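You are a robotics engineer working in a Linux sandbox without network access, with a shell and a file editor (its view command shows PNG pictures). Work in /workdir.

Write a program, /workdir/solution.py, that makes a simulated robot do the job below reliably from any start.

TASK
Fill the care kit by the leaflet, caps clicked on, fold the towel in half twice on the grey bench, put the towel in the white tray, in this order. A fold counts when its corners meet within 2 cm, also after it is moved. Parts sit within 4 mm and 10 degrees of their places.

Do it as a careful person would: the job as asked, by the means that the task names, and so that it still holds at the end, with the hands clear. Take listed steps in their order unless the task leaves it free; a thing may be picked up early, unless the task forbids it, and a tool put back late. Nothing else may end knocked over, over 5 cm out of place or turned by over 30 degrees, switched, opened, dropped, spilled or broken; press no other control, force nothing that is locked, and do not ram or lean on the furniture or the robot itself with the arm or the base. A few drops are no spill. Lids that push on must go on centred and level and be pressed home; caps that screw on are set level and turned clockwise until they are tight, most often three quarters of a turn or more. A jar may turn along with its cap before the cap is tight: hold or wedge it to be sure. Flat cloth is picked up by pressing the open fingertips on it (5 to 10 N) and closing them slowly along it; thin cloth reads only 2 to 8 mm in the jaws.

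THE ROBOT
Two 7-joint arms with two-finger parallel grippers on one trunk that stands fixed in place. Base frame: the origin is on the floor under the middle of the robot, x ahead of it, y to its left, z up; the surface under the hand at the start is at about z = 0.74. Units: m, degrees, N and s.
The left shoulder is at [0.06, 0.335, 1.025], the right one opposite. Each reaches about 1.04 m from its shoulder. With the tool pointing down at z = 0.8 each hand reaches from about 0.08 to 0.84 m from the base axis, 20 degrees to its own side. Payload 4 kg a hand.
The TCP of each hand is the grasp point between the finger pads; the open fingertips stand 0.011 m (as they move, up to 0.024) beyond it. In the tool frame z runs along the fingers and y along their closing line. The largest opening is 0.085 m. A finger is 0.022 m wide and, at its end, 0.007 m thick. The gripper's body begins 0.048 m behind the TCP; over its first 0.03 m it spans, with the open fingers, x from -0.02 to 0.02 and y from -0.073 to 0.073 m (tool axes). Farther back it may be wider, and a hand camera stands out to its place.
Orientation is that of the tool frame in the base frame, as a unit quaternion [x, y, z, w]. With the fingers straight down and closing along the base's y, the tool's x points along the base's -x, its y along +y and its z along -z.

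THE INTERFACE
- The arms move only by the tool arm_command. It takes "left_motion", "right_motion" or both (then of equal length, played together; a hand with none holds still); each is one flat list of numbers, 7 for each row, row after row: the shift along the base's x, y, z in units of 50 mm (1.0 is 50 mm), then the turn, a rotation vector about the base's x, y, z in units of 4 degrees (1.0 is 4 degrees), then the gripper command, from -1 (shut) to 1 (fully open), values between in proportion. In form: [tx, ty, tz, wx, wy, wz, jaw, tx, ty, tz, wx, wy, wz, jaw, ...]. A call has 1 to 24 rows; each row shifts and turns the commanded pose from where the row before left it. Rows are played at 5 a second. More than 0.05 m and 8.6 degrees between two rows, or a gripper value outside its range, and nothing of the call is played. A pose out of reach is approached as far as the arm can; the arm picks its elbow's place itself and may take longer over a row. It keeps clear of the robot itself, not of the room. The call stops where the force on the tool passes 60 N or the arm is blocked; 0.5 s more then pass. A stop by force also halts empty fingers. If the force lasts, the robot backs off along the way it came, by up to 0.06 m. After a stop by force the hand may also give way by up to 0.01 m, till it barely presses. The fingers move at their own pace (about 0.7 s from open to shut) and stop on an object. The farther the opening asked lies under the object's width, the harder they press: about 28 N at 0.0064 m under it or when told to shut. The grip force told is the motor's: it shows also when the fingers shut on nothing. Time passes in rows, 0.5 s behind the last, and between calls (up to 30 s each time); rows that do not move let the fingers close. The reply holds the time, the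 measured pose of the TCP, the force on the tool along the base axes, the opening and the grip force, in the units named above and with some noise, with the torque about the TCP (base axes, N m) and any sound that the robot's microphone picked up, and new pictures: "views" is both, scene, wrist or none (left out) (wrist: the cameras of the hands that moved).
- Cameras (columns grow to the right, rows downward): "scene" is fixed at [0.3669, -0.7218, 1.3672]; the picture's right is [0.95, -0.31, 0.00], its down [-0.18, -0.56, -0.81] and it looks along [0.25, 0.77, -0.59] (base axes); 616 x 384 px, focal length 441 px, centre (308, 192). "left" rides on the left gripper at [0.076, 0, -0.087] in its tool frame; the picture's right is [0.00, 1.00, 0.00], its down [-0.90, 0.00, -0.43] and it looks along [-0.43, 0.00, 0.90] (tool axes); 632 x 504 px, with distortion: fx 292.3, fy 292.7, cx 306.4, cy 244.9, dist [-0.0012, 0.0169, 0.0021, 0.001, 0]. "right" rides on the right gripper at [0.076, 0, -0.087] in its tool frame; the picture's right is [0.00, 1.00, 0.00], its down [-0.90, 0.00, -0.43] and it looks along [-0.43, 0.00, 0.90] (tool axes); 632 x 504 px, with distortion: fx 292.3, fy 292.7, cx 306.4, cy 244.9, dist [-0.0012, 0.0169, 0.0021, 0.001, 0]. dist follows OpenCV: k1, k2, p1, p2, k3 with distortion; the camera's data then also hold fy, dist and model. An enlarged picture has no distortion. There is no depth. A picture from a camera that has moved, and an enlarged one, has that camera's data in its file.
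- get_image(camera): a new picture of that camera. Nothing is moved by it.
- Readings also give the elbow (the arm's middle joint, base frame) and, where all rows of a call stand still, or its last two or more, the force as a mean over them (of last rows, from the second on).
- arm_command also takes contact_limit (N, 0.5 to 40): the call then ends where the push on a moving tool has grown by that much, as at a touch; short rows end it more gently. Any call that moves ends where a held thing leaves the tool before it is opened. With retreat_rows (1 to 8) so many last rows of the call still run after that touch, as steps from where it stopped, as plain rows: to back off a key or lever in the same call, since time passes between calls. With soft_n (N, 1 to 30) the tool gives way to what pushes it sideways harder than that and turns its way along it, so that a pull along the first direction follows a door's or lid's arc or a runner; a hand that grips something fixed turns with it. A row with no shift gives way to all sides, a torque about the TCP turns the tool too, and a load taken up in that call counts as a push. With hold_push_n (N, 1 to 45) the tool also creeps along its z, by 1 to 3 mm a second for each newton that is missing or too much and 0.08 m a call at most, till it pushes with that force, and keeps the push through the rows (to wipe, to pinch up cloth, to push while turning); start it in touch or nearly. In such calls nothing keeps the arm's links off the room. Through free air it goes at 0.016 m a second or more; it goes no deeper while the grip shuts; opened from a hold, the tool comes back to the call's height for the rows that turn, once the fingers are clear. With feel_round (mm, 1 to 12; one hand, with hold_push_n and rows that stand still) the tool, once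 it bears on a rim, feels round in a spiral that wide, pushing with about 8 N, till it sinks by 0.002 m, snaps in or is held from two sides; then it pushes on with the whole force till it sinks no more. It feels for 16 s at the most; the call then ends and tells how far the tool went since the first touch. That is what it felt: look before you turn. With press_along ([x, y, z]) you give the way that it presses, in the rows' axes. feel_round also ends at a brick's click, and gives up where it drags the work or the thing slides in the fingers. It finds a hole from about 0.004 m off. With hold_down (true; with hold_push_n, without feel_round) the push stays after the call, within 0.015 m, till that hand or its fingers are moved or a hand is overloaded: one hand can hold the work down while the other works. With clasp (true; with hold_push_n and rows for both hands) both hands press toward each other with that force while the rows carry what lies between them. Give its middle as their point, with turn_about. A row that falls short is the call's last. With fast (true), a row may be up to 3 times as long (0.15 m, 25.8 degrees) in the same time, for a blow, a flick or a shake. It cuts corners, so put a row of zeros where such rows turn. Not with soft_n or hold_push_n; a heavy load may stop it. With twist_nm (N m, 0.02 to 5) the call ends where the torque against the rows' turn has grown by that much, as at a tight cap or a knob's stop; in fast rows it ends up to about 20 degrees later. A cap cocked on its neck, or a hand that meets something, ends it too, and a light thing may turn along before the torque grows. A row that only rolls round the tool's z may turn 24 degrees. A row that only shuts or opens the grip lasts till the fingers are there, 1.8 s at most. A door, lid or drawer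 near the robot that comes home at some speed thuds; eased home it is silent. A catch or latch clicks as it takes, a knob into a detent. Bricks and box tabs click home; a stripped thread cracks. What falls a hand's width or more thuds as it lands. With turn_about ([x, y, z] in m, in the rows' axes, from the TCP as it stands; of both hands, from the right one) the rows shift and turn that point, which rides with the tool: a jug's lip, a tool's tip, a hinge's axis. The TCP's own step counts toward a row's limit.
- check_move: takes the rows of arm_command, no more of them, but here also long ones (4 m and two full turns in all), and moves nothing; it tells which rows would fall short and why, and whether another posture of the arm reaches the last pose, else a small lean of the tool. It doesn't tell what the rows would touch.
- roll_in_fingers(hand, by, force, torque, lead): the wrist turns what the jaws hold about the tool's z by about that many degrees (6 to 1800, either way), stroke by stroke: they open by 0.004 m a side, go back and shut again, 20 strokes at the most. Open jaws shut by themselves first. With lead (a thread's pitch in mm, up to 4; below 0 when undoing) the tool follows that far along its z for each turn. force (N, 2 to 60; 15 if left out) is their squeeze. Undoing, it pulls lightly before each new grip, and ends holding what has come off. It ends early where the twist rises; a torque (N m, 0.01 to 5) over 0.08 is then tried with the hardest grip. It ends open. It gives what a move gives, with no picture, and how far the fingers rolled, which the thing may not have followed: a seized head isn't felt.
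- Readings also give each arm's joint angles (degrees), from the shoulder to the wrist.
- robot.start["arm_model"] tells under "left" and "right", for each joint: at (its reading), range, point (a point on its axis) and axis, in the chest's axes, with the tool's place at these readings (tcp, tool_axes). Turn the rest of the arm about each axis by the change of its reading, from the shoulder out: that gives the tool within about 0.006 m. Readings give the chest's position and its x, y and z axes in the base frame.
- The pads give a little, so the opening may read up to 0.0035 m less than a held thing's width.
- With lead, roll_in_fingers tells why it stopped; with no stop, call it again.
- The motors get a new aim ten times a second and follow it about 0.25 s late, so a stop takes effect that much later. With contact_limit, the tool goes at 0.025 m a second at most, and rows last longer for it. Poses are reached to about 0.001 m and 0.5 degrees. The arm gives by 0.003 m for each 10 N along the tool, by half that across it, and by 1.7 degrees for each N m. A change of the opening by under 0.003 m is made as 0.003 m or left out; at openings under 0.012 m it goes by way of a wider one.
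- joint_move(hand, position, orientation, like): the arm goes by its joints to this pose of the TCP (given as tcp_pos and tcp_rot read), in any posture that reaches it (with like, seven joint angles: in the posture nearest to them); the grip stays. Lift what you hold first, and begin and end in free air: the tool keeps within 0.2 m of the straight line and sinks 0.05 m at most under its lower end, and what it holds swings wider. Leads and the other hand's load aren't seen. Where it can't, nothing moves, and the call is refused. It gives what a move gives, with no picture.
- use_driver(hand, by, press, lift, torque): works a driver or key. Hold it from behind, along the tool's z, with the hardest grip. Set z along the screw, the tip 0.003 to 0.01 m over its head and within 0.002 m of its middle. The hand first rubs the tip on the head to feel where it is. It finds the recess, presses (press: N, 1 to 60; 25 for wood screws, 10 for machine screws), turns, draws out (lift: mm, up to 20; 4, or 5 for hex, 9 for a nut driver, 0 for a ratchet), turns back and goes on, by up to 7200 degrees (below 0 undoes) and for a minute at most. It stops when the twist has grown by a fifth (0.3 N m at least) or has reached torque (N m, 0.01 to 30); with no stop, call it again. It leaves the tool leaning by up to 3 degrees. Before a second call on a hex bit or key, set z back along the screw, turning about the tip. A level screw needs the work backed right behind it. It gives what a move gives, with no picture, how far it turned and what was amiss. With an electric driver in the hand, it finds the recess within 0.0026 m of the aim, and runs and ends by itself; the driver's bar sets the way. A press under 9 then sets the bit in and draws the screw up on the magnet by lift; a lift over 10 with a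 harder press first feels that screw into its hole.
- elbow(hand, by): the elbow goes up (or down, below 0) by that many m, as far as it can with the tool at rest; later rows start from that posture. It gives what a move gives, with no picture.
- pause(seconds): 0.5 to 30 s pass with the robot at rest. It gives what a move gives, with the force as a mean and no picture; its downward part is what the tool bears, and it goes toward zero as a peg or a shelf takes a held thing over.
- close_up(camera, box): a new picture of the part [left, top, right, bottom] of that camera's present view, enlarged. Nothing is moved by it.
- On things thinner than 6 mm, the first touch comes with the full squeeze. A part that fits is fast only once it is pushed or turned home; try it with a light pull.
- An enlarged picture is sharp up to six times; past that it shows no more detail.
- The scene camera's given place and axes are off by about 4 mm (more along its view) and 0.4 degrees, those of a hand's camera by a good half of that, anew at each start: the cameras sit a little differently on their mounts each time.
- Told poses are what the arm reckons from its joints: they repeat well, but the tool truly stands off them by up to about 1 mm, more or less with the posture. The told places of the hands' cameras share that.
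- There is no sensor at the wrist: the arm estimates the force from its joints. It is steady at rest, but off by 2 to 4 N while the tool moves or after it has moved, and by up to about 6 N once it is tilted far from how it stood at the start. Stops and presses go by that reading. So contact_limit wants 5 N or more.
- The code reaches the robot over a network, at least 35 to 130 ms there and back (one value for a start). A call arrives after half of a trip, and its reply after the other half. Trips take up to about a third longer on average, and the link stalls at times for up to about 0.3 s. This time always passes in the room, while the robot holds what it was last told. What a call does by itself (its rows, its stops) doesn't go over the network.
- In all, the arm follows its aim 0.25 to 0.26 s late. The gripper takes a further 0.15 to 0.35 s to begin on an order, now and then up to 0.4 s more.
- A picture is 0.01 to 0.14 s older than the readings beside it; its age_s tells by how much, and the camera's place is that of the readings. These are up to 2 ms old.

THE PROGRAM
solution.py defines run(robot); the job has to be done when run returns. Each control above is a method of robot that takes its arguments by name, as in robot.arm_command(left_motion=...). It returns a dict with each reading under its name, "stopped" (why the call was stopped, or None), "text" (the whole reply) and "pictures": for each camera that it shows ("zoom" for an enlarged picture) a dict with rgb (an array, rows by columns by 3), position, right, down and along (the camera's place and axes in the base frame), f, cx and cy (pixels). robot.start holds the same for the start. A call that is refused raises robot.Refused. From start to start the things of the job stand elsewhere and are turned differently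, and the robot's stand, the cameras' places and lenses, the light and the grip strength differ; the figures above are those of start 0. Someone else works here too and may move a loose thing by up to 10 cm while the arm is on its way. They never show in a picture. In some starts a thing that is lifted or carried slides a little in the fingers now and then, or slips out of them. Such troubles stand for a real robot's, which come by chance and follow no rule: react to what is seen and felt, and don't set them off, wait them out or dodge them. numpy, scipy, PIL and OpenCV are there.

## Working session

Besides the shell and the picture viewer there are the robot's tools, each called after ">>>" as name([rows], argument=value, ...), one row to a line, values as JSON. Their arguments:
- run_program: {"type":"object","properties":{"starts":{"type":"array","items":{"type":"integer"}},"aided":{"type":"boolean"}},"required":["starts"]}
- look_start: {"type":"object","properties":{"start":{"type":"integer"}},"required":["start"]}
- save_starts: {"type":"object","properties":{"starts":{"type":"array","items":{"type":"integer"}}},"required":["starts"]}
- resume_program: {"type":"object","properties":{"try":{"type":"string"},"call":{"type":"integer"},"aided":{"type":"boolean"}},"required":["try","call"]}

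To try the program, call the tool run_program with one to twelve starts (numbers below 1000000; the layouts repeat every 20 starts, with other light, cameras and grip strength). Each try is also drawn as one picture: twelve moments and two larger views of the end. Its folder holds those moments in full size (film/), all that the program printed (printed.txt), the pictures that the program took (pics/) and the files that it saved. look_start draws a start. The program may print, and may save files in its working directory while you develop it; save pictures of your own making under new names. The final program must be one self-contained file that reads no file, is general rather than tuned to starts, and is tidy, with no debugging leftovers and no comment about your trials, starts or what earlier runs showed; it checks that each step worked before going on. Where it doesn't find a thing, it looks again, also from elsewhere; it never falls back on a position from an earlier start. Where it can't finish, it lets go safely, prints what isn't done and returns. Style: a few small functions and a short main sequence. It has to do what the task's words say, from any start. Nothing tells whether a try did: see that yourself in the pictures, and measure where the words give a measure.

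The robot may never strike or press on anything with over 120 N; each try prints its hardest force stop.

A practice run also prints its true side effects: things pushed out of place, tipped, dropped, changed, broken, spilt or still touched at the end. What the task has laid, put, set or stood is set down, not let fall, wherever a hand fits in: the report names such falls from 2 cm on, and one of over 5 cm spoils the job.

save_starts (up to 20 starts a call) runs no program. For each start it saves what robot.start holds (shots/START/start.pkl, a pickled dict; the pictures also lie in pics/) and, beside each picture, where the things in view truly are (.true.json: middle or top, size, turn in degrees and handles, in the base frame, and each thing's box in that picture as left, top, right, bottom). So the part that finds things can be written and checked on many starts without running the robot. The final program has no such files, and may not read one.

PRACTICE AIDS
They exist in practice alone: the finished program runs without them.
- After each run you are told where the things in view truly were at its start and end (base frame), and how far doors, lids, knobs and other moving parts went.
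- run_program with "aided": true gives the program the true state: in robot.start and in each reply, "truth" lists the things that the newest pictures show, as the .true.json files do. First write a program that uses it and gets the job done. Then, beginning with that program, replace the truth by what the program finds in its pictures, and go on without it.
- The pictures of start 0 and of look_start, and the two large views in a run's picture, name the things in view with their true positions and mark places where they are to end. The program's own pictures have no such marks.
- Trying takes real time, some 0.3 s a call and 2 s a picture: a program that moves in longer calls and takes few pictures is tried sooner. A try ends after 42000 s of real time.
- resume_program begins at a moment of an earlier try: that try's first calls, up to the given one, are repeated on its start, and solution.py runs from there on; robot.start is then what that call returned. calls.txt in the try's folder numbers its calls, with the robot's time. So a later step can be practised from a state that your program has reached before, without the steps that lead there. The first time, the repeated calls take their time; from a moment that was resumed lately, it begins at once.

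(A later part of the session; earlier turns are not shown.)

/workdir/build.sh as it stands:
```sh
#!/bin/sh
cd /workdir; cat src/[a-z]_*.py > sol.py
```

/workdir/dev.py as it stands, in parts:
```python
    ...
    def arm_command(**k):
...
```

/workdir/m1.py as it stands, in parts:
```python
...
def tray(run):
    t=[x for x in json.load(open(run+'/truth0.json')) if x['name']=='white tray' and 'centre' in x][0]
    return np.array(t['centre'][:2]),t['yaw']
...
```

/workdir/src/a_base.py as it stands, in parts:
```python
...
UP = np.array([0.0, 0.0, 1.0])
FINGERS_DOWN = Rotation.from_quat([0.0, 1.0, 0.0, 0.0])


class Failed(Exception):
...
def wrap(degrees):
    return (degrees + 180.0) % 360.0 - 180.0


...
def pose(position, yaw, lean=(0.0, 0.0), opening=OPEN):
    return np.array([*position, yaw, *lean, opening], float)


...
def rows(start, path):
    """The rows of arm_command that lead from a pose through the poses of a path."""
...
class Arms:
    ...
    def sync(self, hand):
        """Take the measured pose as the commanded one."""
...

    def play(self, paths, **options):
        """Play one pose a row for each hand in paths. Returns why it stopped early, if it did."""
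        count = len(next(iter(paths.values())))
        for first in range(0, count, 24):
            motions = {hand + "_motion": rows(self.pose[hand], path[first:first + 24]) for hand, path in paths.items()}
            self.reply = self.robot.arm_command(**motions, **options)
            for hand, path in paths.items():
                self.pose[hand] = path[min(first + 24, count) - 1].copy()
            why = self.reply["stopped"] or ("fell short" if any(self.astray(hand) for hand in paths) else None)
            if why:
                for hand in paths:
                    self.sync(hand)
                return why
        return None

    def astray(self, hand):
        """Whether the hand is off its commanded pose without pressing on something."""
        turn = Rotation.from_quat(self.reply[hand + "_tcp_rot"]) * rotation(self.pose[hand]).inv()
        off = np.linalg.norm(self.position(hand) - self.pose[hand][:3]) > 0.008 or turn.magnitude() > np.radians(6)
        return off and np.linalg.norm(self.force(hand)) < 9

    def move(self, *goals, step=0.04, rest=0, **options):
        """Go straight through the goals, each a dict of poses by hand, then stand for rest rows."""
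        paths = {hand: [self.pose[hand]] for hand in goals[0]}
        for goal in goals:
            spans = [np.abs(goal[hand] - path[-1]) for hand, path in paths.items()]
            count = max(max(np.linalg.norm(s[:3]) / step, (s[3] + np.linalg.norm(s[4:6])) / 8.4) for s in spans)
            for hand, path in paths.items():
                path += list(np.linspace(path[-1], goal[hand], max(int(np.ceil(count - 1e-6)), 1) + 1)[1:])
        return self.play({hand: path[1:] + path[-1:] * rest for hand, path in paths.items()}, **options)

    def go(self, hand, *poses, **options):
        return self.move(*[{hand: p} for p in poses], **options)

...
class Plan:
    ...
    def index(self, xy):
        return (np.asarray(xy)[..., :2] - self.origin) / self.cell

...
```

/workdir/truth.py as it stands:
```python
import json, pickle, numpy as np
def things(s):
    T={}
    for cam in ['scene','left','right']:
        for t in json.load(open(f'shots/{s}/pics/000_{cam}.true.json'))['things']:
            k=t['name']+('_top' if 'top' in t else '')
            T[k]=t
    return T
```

>>> run_program(starts=[7], aided=true)

```text
start 7: the program ran to its end; ended at 214 s after 120 calls; force stops 0; side effects: none; picture: runs/046_start7/film.png
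truly, at the start (base frame, m): white tray middle [0.628, -0.425, 0.751], turned 75.0 degrees; lens mist bottle middle [0.639, -0.366, 0.781], turned 75.0 degrees; black dust blower middle [0.613, -0.477, 0.79], turned 75.0 degrees; anti-fog dropper middle [0.669, -0.497, 0.774], turned 75.0 degrees; seal grease pot middle [0.684, -0.439, 0.761], turned 75.0 degrees; purple lens brush middle [0.699, -0.381, 0.773], turned 75.0 degrees; yellow swab tube middle [0.626, -0.417, 0.775], turned 75.0 degrees; blue mist cap middle [0.722, -0.517, 0.756], turned 75.0 degrees; green dropper cap middle [0.756, -0.388, 0.754], turned 75.0 degrees; orange grease lid middle [0.734, -0.472, 0.749], turned 75.0 degrees; purple brush cap middle [0.746, -0.426, 0.757], turned 75.0 degrees; towel middle [0.546, 0.017, 0.77], its own corners [[0.637, -0.041, 0.745], [0.622, 0.064, 0.741], [0.468, 0.04, 0.742], [0.494, -0.046, 0.741]], 28% lying open; grey bench top [0.798, -0.386, 0.74], turned 90.0 degrees; white tray top [0.681, -0.439, 0.744], turned 75.0 degrees
truly, at the end (base frame, m): white tray middle [0.628, -0.425, 0.751], turned 75.0 degrees; lens mist bottle middle [0.639, -0.366, 0.781], turned 75.0 degrees; black dust blower middle [0.613, -0.477, 0.79], turned 75.0 degrees; anti-fog dropper middle [0.669, -0.497, 0.774], turned 75.0 degrees; seal grease pot middle [0.684, -0.439, 0.761], turned 75.0 degrees; purple lens brush middle [0.699, -0.381, 0.773], turned 75.0 degrees; yellow swab tube middle [0.626, -0.417, 0.775], turned 75.0 degrees; blue mist cap middle [0.722, -0.517, 0.756], turned 75.0 degrees; orange grease lid middle [0.734, -0.472, 0.749], turned 75.0 degrees; towel middle [0.546, 0.017, 0.77], its own corners [[0.637, -0.041, 0.745], [0.622,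 0.064, 0.741], [0.468, 0.04, 0.742], [0.494, -0.046, 0.741]], 28% lying open; white tray top [0.681, -0.439, 0.744], turned 75.0 degrees
```

```bash
cd /workdir; sed 's/, /,/g' runs/046_start7/log.txt | cut -c1-330
```

```text
0 None [39,28,10,84,-54,56,-93] [0.59,-0.17] [(0.25,-105,'ok'),(0.29,255,'ok'),(0.33,165,'ok'),(0.37,75,'right hand would fall short: row 2,3,4,5,6,7,8,9,10,11,12,13,14,15,16,17,18 (row 2: joint 6 at')]
1 None [35,17,5,102,-55,50,-88] [0.54,-0.43] [(0.29,-89,'ok'),(0.3,91,'ok'),(0.33,1,'right hand would fall short: row 3,4,5 (row 3: joint 6 at its end (1 is at the shoulder); short by 0.096 m a'),(0.39,271,'right hand would fall short: row 3,4,5,6,7,8,9,10,11,12,13,14,15,16,17,18 (row 3: joint 7 at it')]
2 None [30,16,8,102,-55,56,-82] [0.56,-0.27] [(0.28,172,'ok'),(0.29,-98,'ok'),(0.31,82,'right hand would fall short: row 3,4,5,6,7,8,9,10,11,12,13,14,15,16,17,18 (row 3: joint 6 at it'),(0.36,262,'ok')]
3 None [29,22,11,94,-55,61,-82] [0.52,-0.47] [(0.26,-14,'ok'),(0.3,-104,'ok'),(0.31,76,'right hand would fall short: row 3 (row 3: joint 6 at its end (1 is at the shoulder); short by 0.074 m and 24.'),(0.39,256,'right hand would fall short: row 3,4,5,6,7,8,9,10,11,12,13,14,15,16,17,18 (row 3: joint 7 at it')]
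4 None [33,19,5,98,-54,52,-89] [0.45,-0.38] [(0.2,69,'right hand would fall short: row 3 (row 3: joint 6 at its end (1 is at the shoulder); short by 0.04 m and 13.0'),(0.24,-21,'ok'),(0.4,-111,'right hand would fall short: row 14,15,16,17,18 (row 14: joint 4 at its end (1 is at the shoulder); short '),(0.47,249,'right hand would
5 None [28,14,4,106,-54,54,-83] [0.47,-0.41] [(0.25,83,'ok'),(0.26,-7,'right hand would fall short: row 3,4 (row 3: joint 6 at its end (1 is at the shoulder); short by 0.021 m and '),(0.33,173,'ok')]
6 None [40,31,7,79,-51,53,-100] [0.55,-0.27] [(0.28,-14,'ok'),(0.28,76,'right hand would fall short: row 2,3,4,5,6,7,8,9,10,11,12,13 (row 2: joint 6 at its end (1 is at th'),(0.29,-104,'ok'),(0.35,256,'ok')]
7 None [22,26,14,87,-55,70,-78] [0.68,-0.44] [(0.35,165,'ok'),(0.45,75,'right hand would fall short: row 2,3,4,5,6,7,8,9,10,11,12,13,14,15,16,17,18 (row 2: joint 6 at'),(0.47,-15,'right hand would fall short: row 2,3,4,5,6,7,8,9,10,11 (row 2: joint 6 at its end (1 is at the should')]
8 fell short [25,13,1,105,-53,54,-84] [0.34,-0.48] [(0.15,80,'ok'),(0.16,-10,'ok'),(0.48,-100,'right hand would fall short: row 16,17,18 (row 16: joint 4 at its end (1 is at the shoulder); short by 0.01 '),(0.6,260,'right hand would fall short: row 3,4,5,6,7,8,9,10,11,12,13,14,15,16,17,18 (row 3: joint 6,7 at')]
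9 None [36,28,6,85,-53,54,-94] [0.53,-0.13] [(0.28,-86,'ok'),(0.3,184,'ok'),(0.31,94,'right hand would fall short: row 3,4,5,6,7,8,9,10,11,12,13,14,15,16,17,18 (row 3: joint 6 at it'),(0.34,274,'ok')]
10 None [18,12,1,108,-54,58,-78] [0.38,-0.53] [(0.21,17,'right hand would fall short: row 3,4 (row 3: joint 6 at its end (1 is at the shoulder); short by 0.048 m and '),(0.22,107,'ok'),(0.26,-73,'ok'),(0.42,287,'right hand would fall short: row 3,4,5,6,7,8,9,10,11,12,13,14,15,16,17,18 (row 3: joint 6,7 at')]
11 None [18,12,1,109,-54,58,-77] [0.43,-0.33] [(0.18,75,'right hand would fall short: row 3 (row 3: joint 6 at its end (1 is at the shoulder); short by 0.008 m and 5.0'),(0.31,165,'ok'),(0.42,-105,'right hand would fall short: row 13,14,15,16,17,18 (row 13: joint 4 at its end (1 is at the shoulder); sh'),(0.49,255,'right hand wo
12 None [23,14,-2,105,-54,53,-84] [0.36,-0.34] [(0.19,-9,'ok'),(0.41,171,'right hand would fall short: row 5,6,7 (row 5: joint 4 at its end (1 is at the shoulder); short by 0.034 m a'),(0.49,-99,'right hand would fall short: row 13,14,15,16,17,18 (row 13: joint 4 at its end (1 is at the shoulder); sh'),(0.57,261,'right hand woul
13 None [23,16,-1,102,-53,54,-83] [0.45,-0.4] [(0.24,0,'right hand would fall short: row 3,4 (row 3: joint 6 at its end (1 is at the shoulder); short by 0.027 m and '),(0.29,-90,'ok'),(0.39,270,'right hand would fall short: row 3,4,5,6,7,8,9,10,11,12,13,14,15,16,17,18 (row 3: joint 6,7 at'),(0.41,180,'right hand would fall short
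14 None [27,19,-3,98,-52,50,-90] [0.52,-0.23] [(0.27,88,'right hand would fall short: row 3,4,5 (row 3: joint 6 at its end (1 is at the shoulder); short by 0.058 m a'),(0.28,178,'ok'),(0.31,-92,'ok'),(0.38,268,'ok')]
15 None [21,14,-4,105,-53,52,-84] [0.51,-0.29] [(0.27,95,'right hand would fall short: row 3 (row 3: joint 6 at its end (1 is at the shoulder); short by 0.018 m and 10.'),(0.33,185,'ok'),(0.36,-85,'right hand would fall short: row 17,18 (row 17: joint 4 at its end (1 is at the shoulder); short by 0.019 m a'),(0.45,275,'right han
16 None [22,22,2,93,-52,59,-84] [0.51,-0.24] [(0.28,-58,'ok'),(0.3,122,'ok'),(0.34,212,'ok'),(0.4,302,'right hand would fall short: row 3,4,5,6,7,8,9,10,11,12,13,14,15,16,17,18 (row 3: joint 6,7 at')]
17 fell short [32,27,0,84,-50,53,-96] [0.58,-0.37] [(0.28,-59,'ok'),(0.32,121,'ok'),(0.36,31,'right hand would fall short: row 2,3,4,5,6,7,8,9,10,11 (row 2: joint 6 at its end (1 is at the should'),(0.42,301,'right hand would fall short: row 3,4,5,6,7,8,9,10,11,12,13,14,15,16,17,18 (row 3: joint 7 at it')]
18 None [37,25,-7,90,-45,42,-105] [0.52,-0.31] [(0.27,-8,'ok'),(0.27,82,'right hand would fall short: row 3,4,5 (row 3: joint 6 at its end (1 is at the shoulder); short by 0.091 m a'),(0.31,-98,'ok'),(0.38,262,'right hand would fall short: row 6 (row 6: joint 7 at its end (1 is at the shoulder); short by 0.01 m and 0.0 ')]
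19 None [24,17,-10,101,-50,46,-91] [0.47,-0.42] [(0.23,69,'right hand would fall short: row 3 (row 3: joint 6 at its end (1 is at the shoulder); short by 0.045 m and 14.'),(0.26,-21,'ok'),(0.38,-111,'right hand would fall short: row 13,14,15,16,17,18 (row 13: joint 4 at its end (1 is at the shoulder); sh'),(0.46,249,'right hand 
```

```bash
cd /workdir; cat t11.py; grep -v "check_move" runs/046_start7/calls.txt | sed -n '15,22p' | cut -c1-260; grep -h "fell short\|SPOILT" runs/045_*/log.txt | cut -c1-170 | head -20
```

```text
import numpy as np, sol, dev
from sol import *
from truth import things
def hand_points(p):
    R=rotation(p); pts=[]
    for z,r in((-0.05,0.04),(-0.09,0.05),(-0.14,0.05),(-0.2,0.05),(-0.26,0.05),(-0.31,0.06)):
        pts+=[(r*np.cos(a),r*np.sin(a),z) for a in np.arange(0,6.28,0.5)]
    pts+=[(0.1,y,z) for y in(-0.045,0.045) for z in(-0.08,-0.12)]+[(x,y,-0.05) for x in(-.02,.02) for y in(-.06,.06)]
    return p[:3]+R.apply(pts)
for s in range(20):
    T=things(s); tr=T['white tray']; bx,by=dev.BENCH[s]
    lf=T.get('care kit leaflet',dict(centre=[bx+0.125,by+0.115],yaw=-90))
    # tray frame: find by the swab tube
    best=None
    for yaw in (tr['yaw'],tr['yaw']+180):
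        f=np.r_[tr['centre'][:2],yaw]; q=to_frame(f,T['blue mist cap']['centre'])
        if q[1]<0: tray=f
    centre=from_frame(tray,POCKET); easy=easy_yaw('right',centre)
    out=[]
    for side in (0,90,-90):
        a=easy-157+wrap(tray[2]+side-easy+157)
        way=[g['right'] for g in laying_way(centre,a)]
        L=[stretch('right',p) for p in way]
        pts=np.vstack([hand_points(p) for p in way])
        q=to_frame(np.r_[lf['centre'][:2],lf['yaw']+90],pts)
        gap=(-0.0965+(pts[:,2]-0.74)*0.193/0.265-q[:,0])*0.81
        gap=np.where((np.abs(q[:,1])<0.23)&(pts[:,2]<1.02),gap,1).min()
        strain=max(abs(l-0.48) for l in L)+max(abs(p[3]-easy) for p in way)/1500
        out.append((round(strain,2),f"a{a:5.0f} L{min(L):.2f}-{max(L):.2f} yaw{min(p[3] for p in way)-easy:4.0f}..{max(p[3] for p in way)-easy:4.0f} gap{gap*1000:5.0f} xmin{pts[:,0].min():.2f}"))
    print(s,centre.round(2),' | '.join(f"{a:.2f} {b}" for a,b in sorted(out)[:2]))
38 72.7 s arm_command
39 77.6 s arm_command
44 82.7 s arm_command
45 87.7 s arm_command
49 92.7 s arm_command
50 97.7 s arm_command
55 102.7 s arm_command
56 107.7 s arm_command
!! fell short {'right': [0.4, 0.056, 1.111, 90.0, 0.0, 45.0, 0.06]}
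!! fell short {'left': [0.395, 0.139, 1.092, 180.0, 9.0, -0.0, 0.085], 'right': [0.48, -0.55, 1.02, 205.0, 0.0, 0.0, 0.085]}
!! fell short {'right': [0.299, -0.393, 0.821, 120.766, -1.243, 2.684, 0.035]}
SPOILT the towel is not in the fingers
!! fell short {'left': [0.356, 0.08, 0.843, 256.256, 0.0, 0.0, 0.044], 'right': [0.277, -0.044, 0.911, 231.256, 13.067, 53.425, 0.055]}
!! fell short {'left': [0.333, 0.1, 0.845, 256.256, -8.315, -33.998, 0.0], 'right': [0.289, 0.004, 0.836, 231.256, 13.067, 53.425, 0.055]}
!! fell short {'right': [0.285, 0.064, 0.822, 231.256, 13.067, 53.425, 0.055]}
!! fell short {'right': [0.285, 0.064, 0.822, 231.256, 13.067, 53.425, 0.0]}
!! fell short {'right': [0.276, 0.086, 0.779, 166.256, 10.691, 43.712, 0.0]}
SPOILT fell short
!! fell short {'left': [0.281, 0.247, 1.073, 260.0, -8.0, -55.0, 0.0], 'right': [0.282, -0.071, 1.067, 100.0, -8.0, 55.0, 0.0]}
SPOILT fell short
!! fell short {'left': [0.522, 0.212, 0.819, 270.0, 0.0, 0.0, 0.0], 'right': [0.522, -0.04, 0.819, 270.0, 0.0, 0.0, 0.0]}
SPOILT fell short
!! fell short {'left': [0.501, 0.215, 0.813, 270.0, -0.162, -0.324, 0.0], 'right': [0.484, -0.037, 0.816, 270.324, -0.081, 0.081, 0.0]}
SPOILT the tray is out of reach
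SPOILT the towel is not in the fingers
SPOILT the left hand missed the towel
!! fell short {'left': [0.543, 0.579, 0.854, 180.0, 3.571, -70.198, 0.05], 'right': [0.542, 0.244, 0.885, 180.0, 0.0, 45.0, 0.05]}
!! fell short {'left': [0.446, 0.089, 1.092, 180.0, 9.0, -0.0, 0.085], 'right': [0.48, -0.591, 1.02, 205.0, 0.0, 0.0, 0.085]}
```

```bash
cd /workdir; python3 - <<'EOF'
s=open('src/a_base.py').read()
i=s.index('    def play(self, paths'); j=s.index('    def astray(self')
s=s[:i]+'''    def send(self, paths, options):
        """One call with a pose a row for each hand in paths. Returns why it did not get to their end, if so."""
        self.reply = self.robot.arm_command(**{h + "_motion": rows(self.pose[h], path) for h, path in paths.items()}, **options)
        self.pose.update({h: path[-1].copy() for h, path in paths.items()})
        why = self.reply["stopped"] or (FELL_SHORT if any(map(self.astray, paths)) else None)
        for hand in paths if why else ():
            self.sync(hand)
        return why

    def play(self, paths, **options):
        """Play paths of any length; an arm that falls short gets a second try."""
        for first in range(0, len(next(iter(paths.values()))), 24):
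            part = {h: path[first:first + 24] for h, path in paths.items()}
            why = self.send(part, options)
            if why == FELL_SHORT:
                print("   short", {h: ((self.pose[h] - path[-1])[:6] * [1000, 1000, 1000, 1, 1, 1]).round().tolist() for h, path in part.items()})
                again = self.lines([{h: path[-1] for h, path in part.items()}], 0.03, 2)
                why = self.send({h: path[:24] for h, path in again.items()}, options)
            if why:
                return why
        return None

'''+s[j:]
i=s.index('    def move(self, *goals'); j=s.index('    def go(self, hand')
s=s[:i]+'''    def lines(self, goals, step, rest):
        """Paths that go straight through the goals, each a dict of poses by hand, then stand for rest rows."""
        paths = {hand: [self.pose[hand]] for hand in goals[0]}
        for goal in goals:
            spans = [np.abs(goal[hand] - path[-1]) for hand, path in paths.items()]
            count = max(max(np.linalg.norm(s[:3]) / step, (s[3] + np.linalg.norm(s[4:6])) / 8.4) for s in spans)
            for hand, path in paths.items():
                path += list(np.linspace(path[-1], goal[hand], max(int(np.ceil(count - 1e-6)), 1) + 1)[1:])
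        return {hand: path[1:] + path[-1:] * rest for hand, path in paths.items()}

    def move(self, *goals, step=0.04, rest=0, **options):
        return self.play(self.lines(goals, step, rest), **options)

'''+s[j:]
s=s.replace('FINGERS_DOWN = Rotation.from_quat([0.0, 1.0, 0.0, 0.0])\n','FINGERS_DOWN = Rotation.from_quat([0.0, 1.0, 0.0, 0.0])\nFELL_SHORT = "the arm fell short"\n')
open('src/a_base.py','w').write(s)
s=open('t11.py').read()
s=s.replace("for side in (0,90,-90):\n        a=easy-157+wrap(tray[2]+side-easy+157)","for a in [[-105,-89,172,-14,-21,83,-14,165,80,-86,107,165,-9,-90,178,185,-58,-59,-8,-21][s]]:")
open('t11b.py','w').write(s)
EOF
./build.sh; python3 t11b.py; V=B python3 smoke_towel.py exp_towel9 0 | cut -c1-150
```

```text
0 [ 0.59 -0.17] 0.25 a -105 L0.35-0.46 yaw-168..-123 gap  237 xmin0.31
1 [ 0.54 -0.43] 0.29 a  -89 L0.27-0.58 yaw-123.. -78 gap  198 xmin0.25
2 [ 0.56 -0.27] 0.28 a  172 L0.35-0.65 yaw 120.. 165 gap   90 xmin0.27
3 [ 0.52 -0.47] 0.26 a  -14 L0.51-0.71 yaw -42..   3 gap  200 xmin0.36
4 [ 0.45 -0.38] 0.24 a  -21 L0.37-0.68 yaw -59.. -14 gap  199 xmin0.27
5 [ 0.47 -0.41] 0.25 a   83 L0.56-0.67 yaw  48..  93 gap   36 xmin0.39
6 [ 0.55 -0.27] 0.28 a  -14 L0.42-0.71 yaw -66.. -21 gap  167 xmin0.39
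7 [ 0.68 -0.44] 0.35 a  165 L0.42-0.71 yaw 130.. 175 gap   67 xmin0.40
8 [ 0.34 -0.48] 0.15 a   80 L0.43-0.56 yaw  63.. 108 gap  173 xmin0.26
9 [ 0.53 -0.13] 0.28 a  -86 L0.30-0.48 yaw-155..-110 gap  251 xmin0.23
10 [ 0.38 -0.53] 0.22 a  107 L0.35-0.59 yaw  94.. 139 gap  101 xmin0.23
11 [ 0.43 -0.33] 0.31 a  165 L0.28-0.53 yaw 119.. 164 gap  100 xmin0.18
12 [ 0.36 -0.34] 0.19 a   -9 L0.33-0.61 yaw -53..  -8 gap  155 xmin0.22
13 [ 0.45 -0.4 ] 0.29 a  -90 L0.27-0.51 yaw-125.. -80 gap  299 xmin0.17
14 [ 0.52 -0.23] 0.28 a  178 L0.31-0.62 yaw 120.. 165 gap  138 xmin0.22
15 [ 0.51 -0.29] 0.33 a  185 L0.27-0.55 yaw 134.. 179 gap  112 xmin0.21
16 [ 0.51 -0.24] 0.28 a  -58 L0.27-0.59 yaw-115.. -70 gap  217 xmin0.27
17 [ 0.58 -0.37] 0.28 a  -59 L0.31-0.69 yaw-100.. -55 gap  279 xmin0.30
18 [ 0.52 -0.31] 0.27 a   -8 L0.44-0.71 yaw -56.. -11 gap  115 xmin0.39
19 [ 0.47 -0.42] 0.26 a  -21 L0.41-0.71 yaw -55.. -10 gap  171 xmin0.28
0 102 216 {} GAPS {'rightgrip': 0.037, 'offered': 0.013, 'both': 0.015} LOW {'look area 0.0496l': -0.003, 'look area 0.0496r': -0.004, 'pressedl': -0.
```

```bash
cd /workdir && cp exp_towel9.py solution.py && wc -l solution.py && ls src
```

```text
98 solution.py
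a_base.py
b_kit.py
c_towel.py
d_fold.py
```

```bash
cd /workdir && ./build.sh && cat exp_towel9.py
```

```text
import sys; sys.path.insert(0,'/workdir')
import os, sol, dev, json, pickle, glob
from sol import *
dev.install(sol)
CFG={}
def corners(self):
    t=dev.truth(self.arms.reply,'towel') or dev.PICS.get('truth')
    return np.array(t['own_corners'])
def nearest(self,p):
    c=corners(self); return c[np.linalg.norm(c-p,axis=1).argmin()]
def in_tool(p,c): return rotation(p).inv().apply(c-fingertip(p))
def cheat(self,what,value):
    arms=self.arms; c=corners(self)
    if what=='ready':
        return CFG['v']!='D' or CFG['passes']>=2
    if what=='flank':
        dev.log('   flank err',((value-nearest(self,value))*1000).round().tolist())
    if what.endswith(' off'):
        h=what.split()[0]; p=arms.pose[h]; q=in_tool(p,nearest(self,fingertip(p)))
        dev.log('   ',what,(q*1000).round().tolist())
    if what=='near':
        held=[np.linalg.norm(c-fingertip(arms.pose[h]),axis=1).argmin() for h in HANDS]
        if not hasattr(self,'low'): self.low=[k for k in range(4) if k not in held][:2]
        b=c[self.low]; b=b[np.argsort(-b[:,1])]
        dev.log('   near err',[((value[h]-b[k,:2])*1000).round().tolist() for k,h in enumerate(HANDS)])
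    if what=='stack':
        b=c[np.argsort(c[:,1])[:2]]; m=b[:,:2].mean(axis=0)
        dev.log('   stack err',((value-m)*1000).round().tolist())
    return value
Towel.cheat=cheat
# tag: (hand whose fingertips are of interest, hand cameras to enlarge)
SHOTS={'pressed':('left',[]),'shut':('left',[]),'lifted':('left',[]),'smoothed':(None,[]),'flank':(None,[]),'rightgrip':('right',[]),'under':('left',['left']),'FOLD1':(None,[]),
       'landed':('right',['left','right']),'over':('left',['left']),'offered':('left',['right','left']),'both':('left',['right']),
       'overtray':('right',[]),'laid':('right',[]),'off':(None,[]),'find':(None,[]),'arc':(None,[]),'arc2':(None,[]),'drawn':('right',[]),'passed':('right',[])}
def note(self,tag):
    dev.note(self,tag)
    if tag not in SHOTS: return
    arms=self.arms; who,cams=SHOTS[tag]; pics={h:p for h,p in (arms.reply.get('pictures') or {}).items() if h in HANDS}; zoom={}
    point=fingertip(arms.pose[who]) if who else corners(self).mean(axis=0)
    if who or tag in('off','smoothed'):
        zoom['scene']=arms.close_up('scene',arms.robot.start['pictures']['scene'],point-0.02*UP,0.09 if tag in('pressed','shut','lifted') else 0.16 if who else 0.2)
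    for h in cams:
        if h in pics:
            k=nearest(self,fingertip(arms.pose[h]) if tag not in('flank','offered') else point-0.05*UP)
            zoom[h]=arms.close_up(h,arms.seen(h),k,0.055)
    if tag in('find',):
        for h in pics:
            c=corners(self); c=c[c[:,2]<0.775]
            if not len(c): continue
            ref=fingertip(arms.pose[h])
            if tag=='arc2': k=c[c[:,1].argmin()]
            elif tag=='arc': k=c[(c[:,1]*SIDE[h]).argmax()]
            else: k=c[np.linalg.norm(project(arms.seen(h),c)-[316,150],axis=1).argmin()] if tag=='find' else c[np.linalg.norm(c-ref,axis=1).argmin()]
            zoom[h]=arms.close_up(h,arms.seen(h),k,0.05)
    n=len(glob.glob('snap_*.pkl'))
    pickle.dump(dict(tag=tag,t=arms.reply['t'],wide={h:remounted(p,arms.mount[h]) for h,p in pics.items()},zoom=zoom,corners=corners(self),pose={h:p.copy() for h,p in arms.pose.items()}),open(f'snap_{n:02d}_{tag}.pkl','wb'))
Towel.note=note
real_lay_out=Towel.lay_out
def lay_out(self,grip,hold):
    CFG['passes']+=1; v=CFG['v']
    if CFG['passes']>1: grip.inset={'left':0.056,'right':0.056}
    elif v=='C': grip.inset={'left':0.046,'right':0.026}
    elif v=='B':
        grip.inset={'left':0.024,'right':0.026}; angle=grip.line()[1]
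        yaw=225+(bearing(grip.ends['left'].inward)-225+90)%180-90; hold.turn['left']=yaw-angle; poses=hold.poses; dev.log('straddle yaw',yaw)
        def radial(centre,angle,up,opening=0.,tilt=(0.,0.)):
            d=poses(centre,angle,up,opening,tilt); lean=0 if opening else tilt-np.clip((0.19-hold.span)*160,0,15)*heading(angle)
            d['left']=hold.leant('left',hold.point('left',centre,angle),up,angle+hold.turn['left'],lean+np.zeros(2),0.056 if opening else 0.); return d
        hold.poses=radial; hold.room=0.2
    hold.span=grip.line()[2]
    real_lay_out(self,grip,hold)
Towel.lay_out=lay_out
def run(robot):
    arms=Arms(robot); s=dev.start_no(); dev.watch(robot,arms); dev.count_pics(robot); arms.mount['scene']=np.zeros(6)
    kit=Kit(arms); tw=Towel(arms); CFG.update(v=STARTS.get(s,os.environ.get('V','B')),passes=0)
    try:
        sol.print=lambda *a:None
        if KIT: kit.fill()
        else: kit.survey_tray()
        dev.log('KIT done',arms.reply['t'],CFG); tw.survey_bench(); t0=arms.reply['t']; sol.print=dev.log
        centre=np.array([tw.front+0.25,tw.left-0.25])
        for cycle in range(2):
            tw.__dict__.pop('low',None)
            try:
                hold=tw.take_edge(*tw.spread(centre))
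                tw.comb(hold); tw.first_fold(hold)
                near=tw.second_fold()
                tw.pick_folded(near)
                tw.lay_in(kit.tray)
                break
            except Spoilt as e:
                dev.log('SPOILT',e); tw.put_down(); centre=tw.spot
                if arms.reply['t']-t0>130: break
        tw.note('END')
    except Failed as e: dev.log('FAILED',e)
    except robot.Refused as e: dev.log('REFUSED',e)
KIT=True
STARTS={60:'B',68:'B',63:'B',71:'B',61:'C',70:'C',73:'C',66:'C',62:'D',65:'D',87:'D',79:'D'}
```

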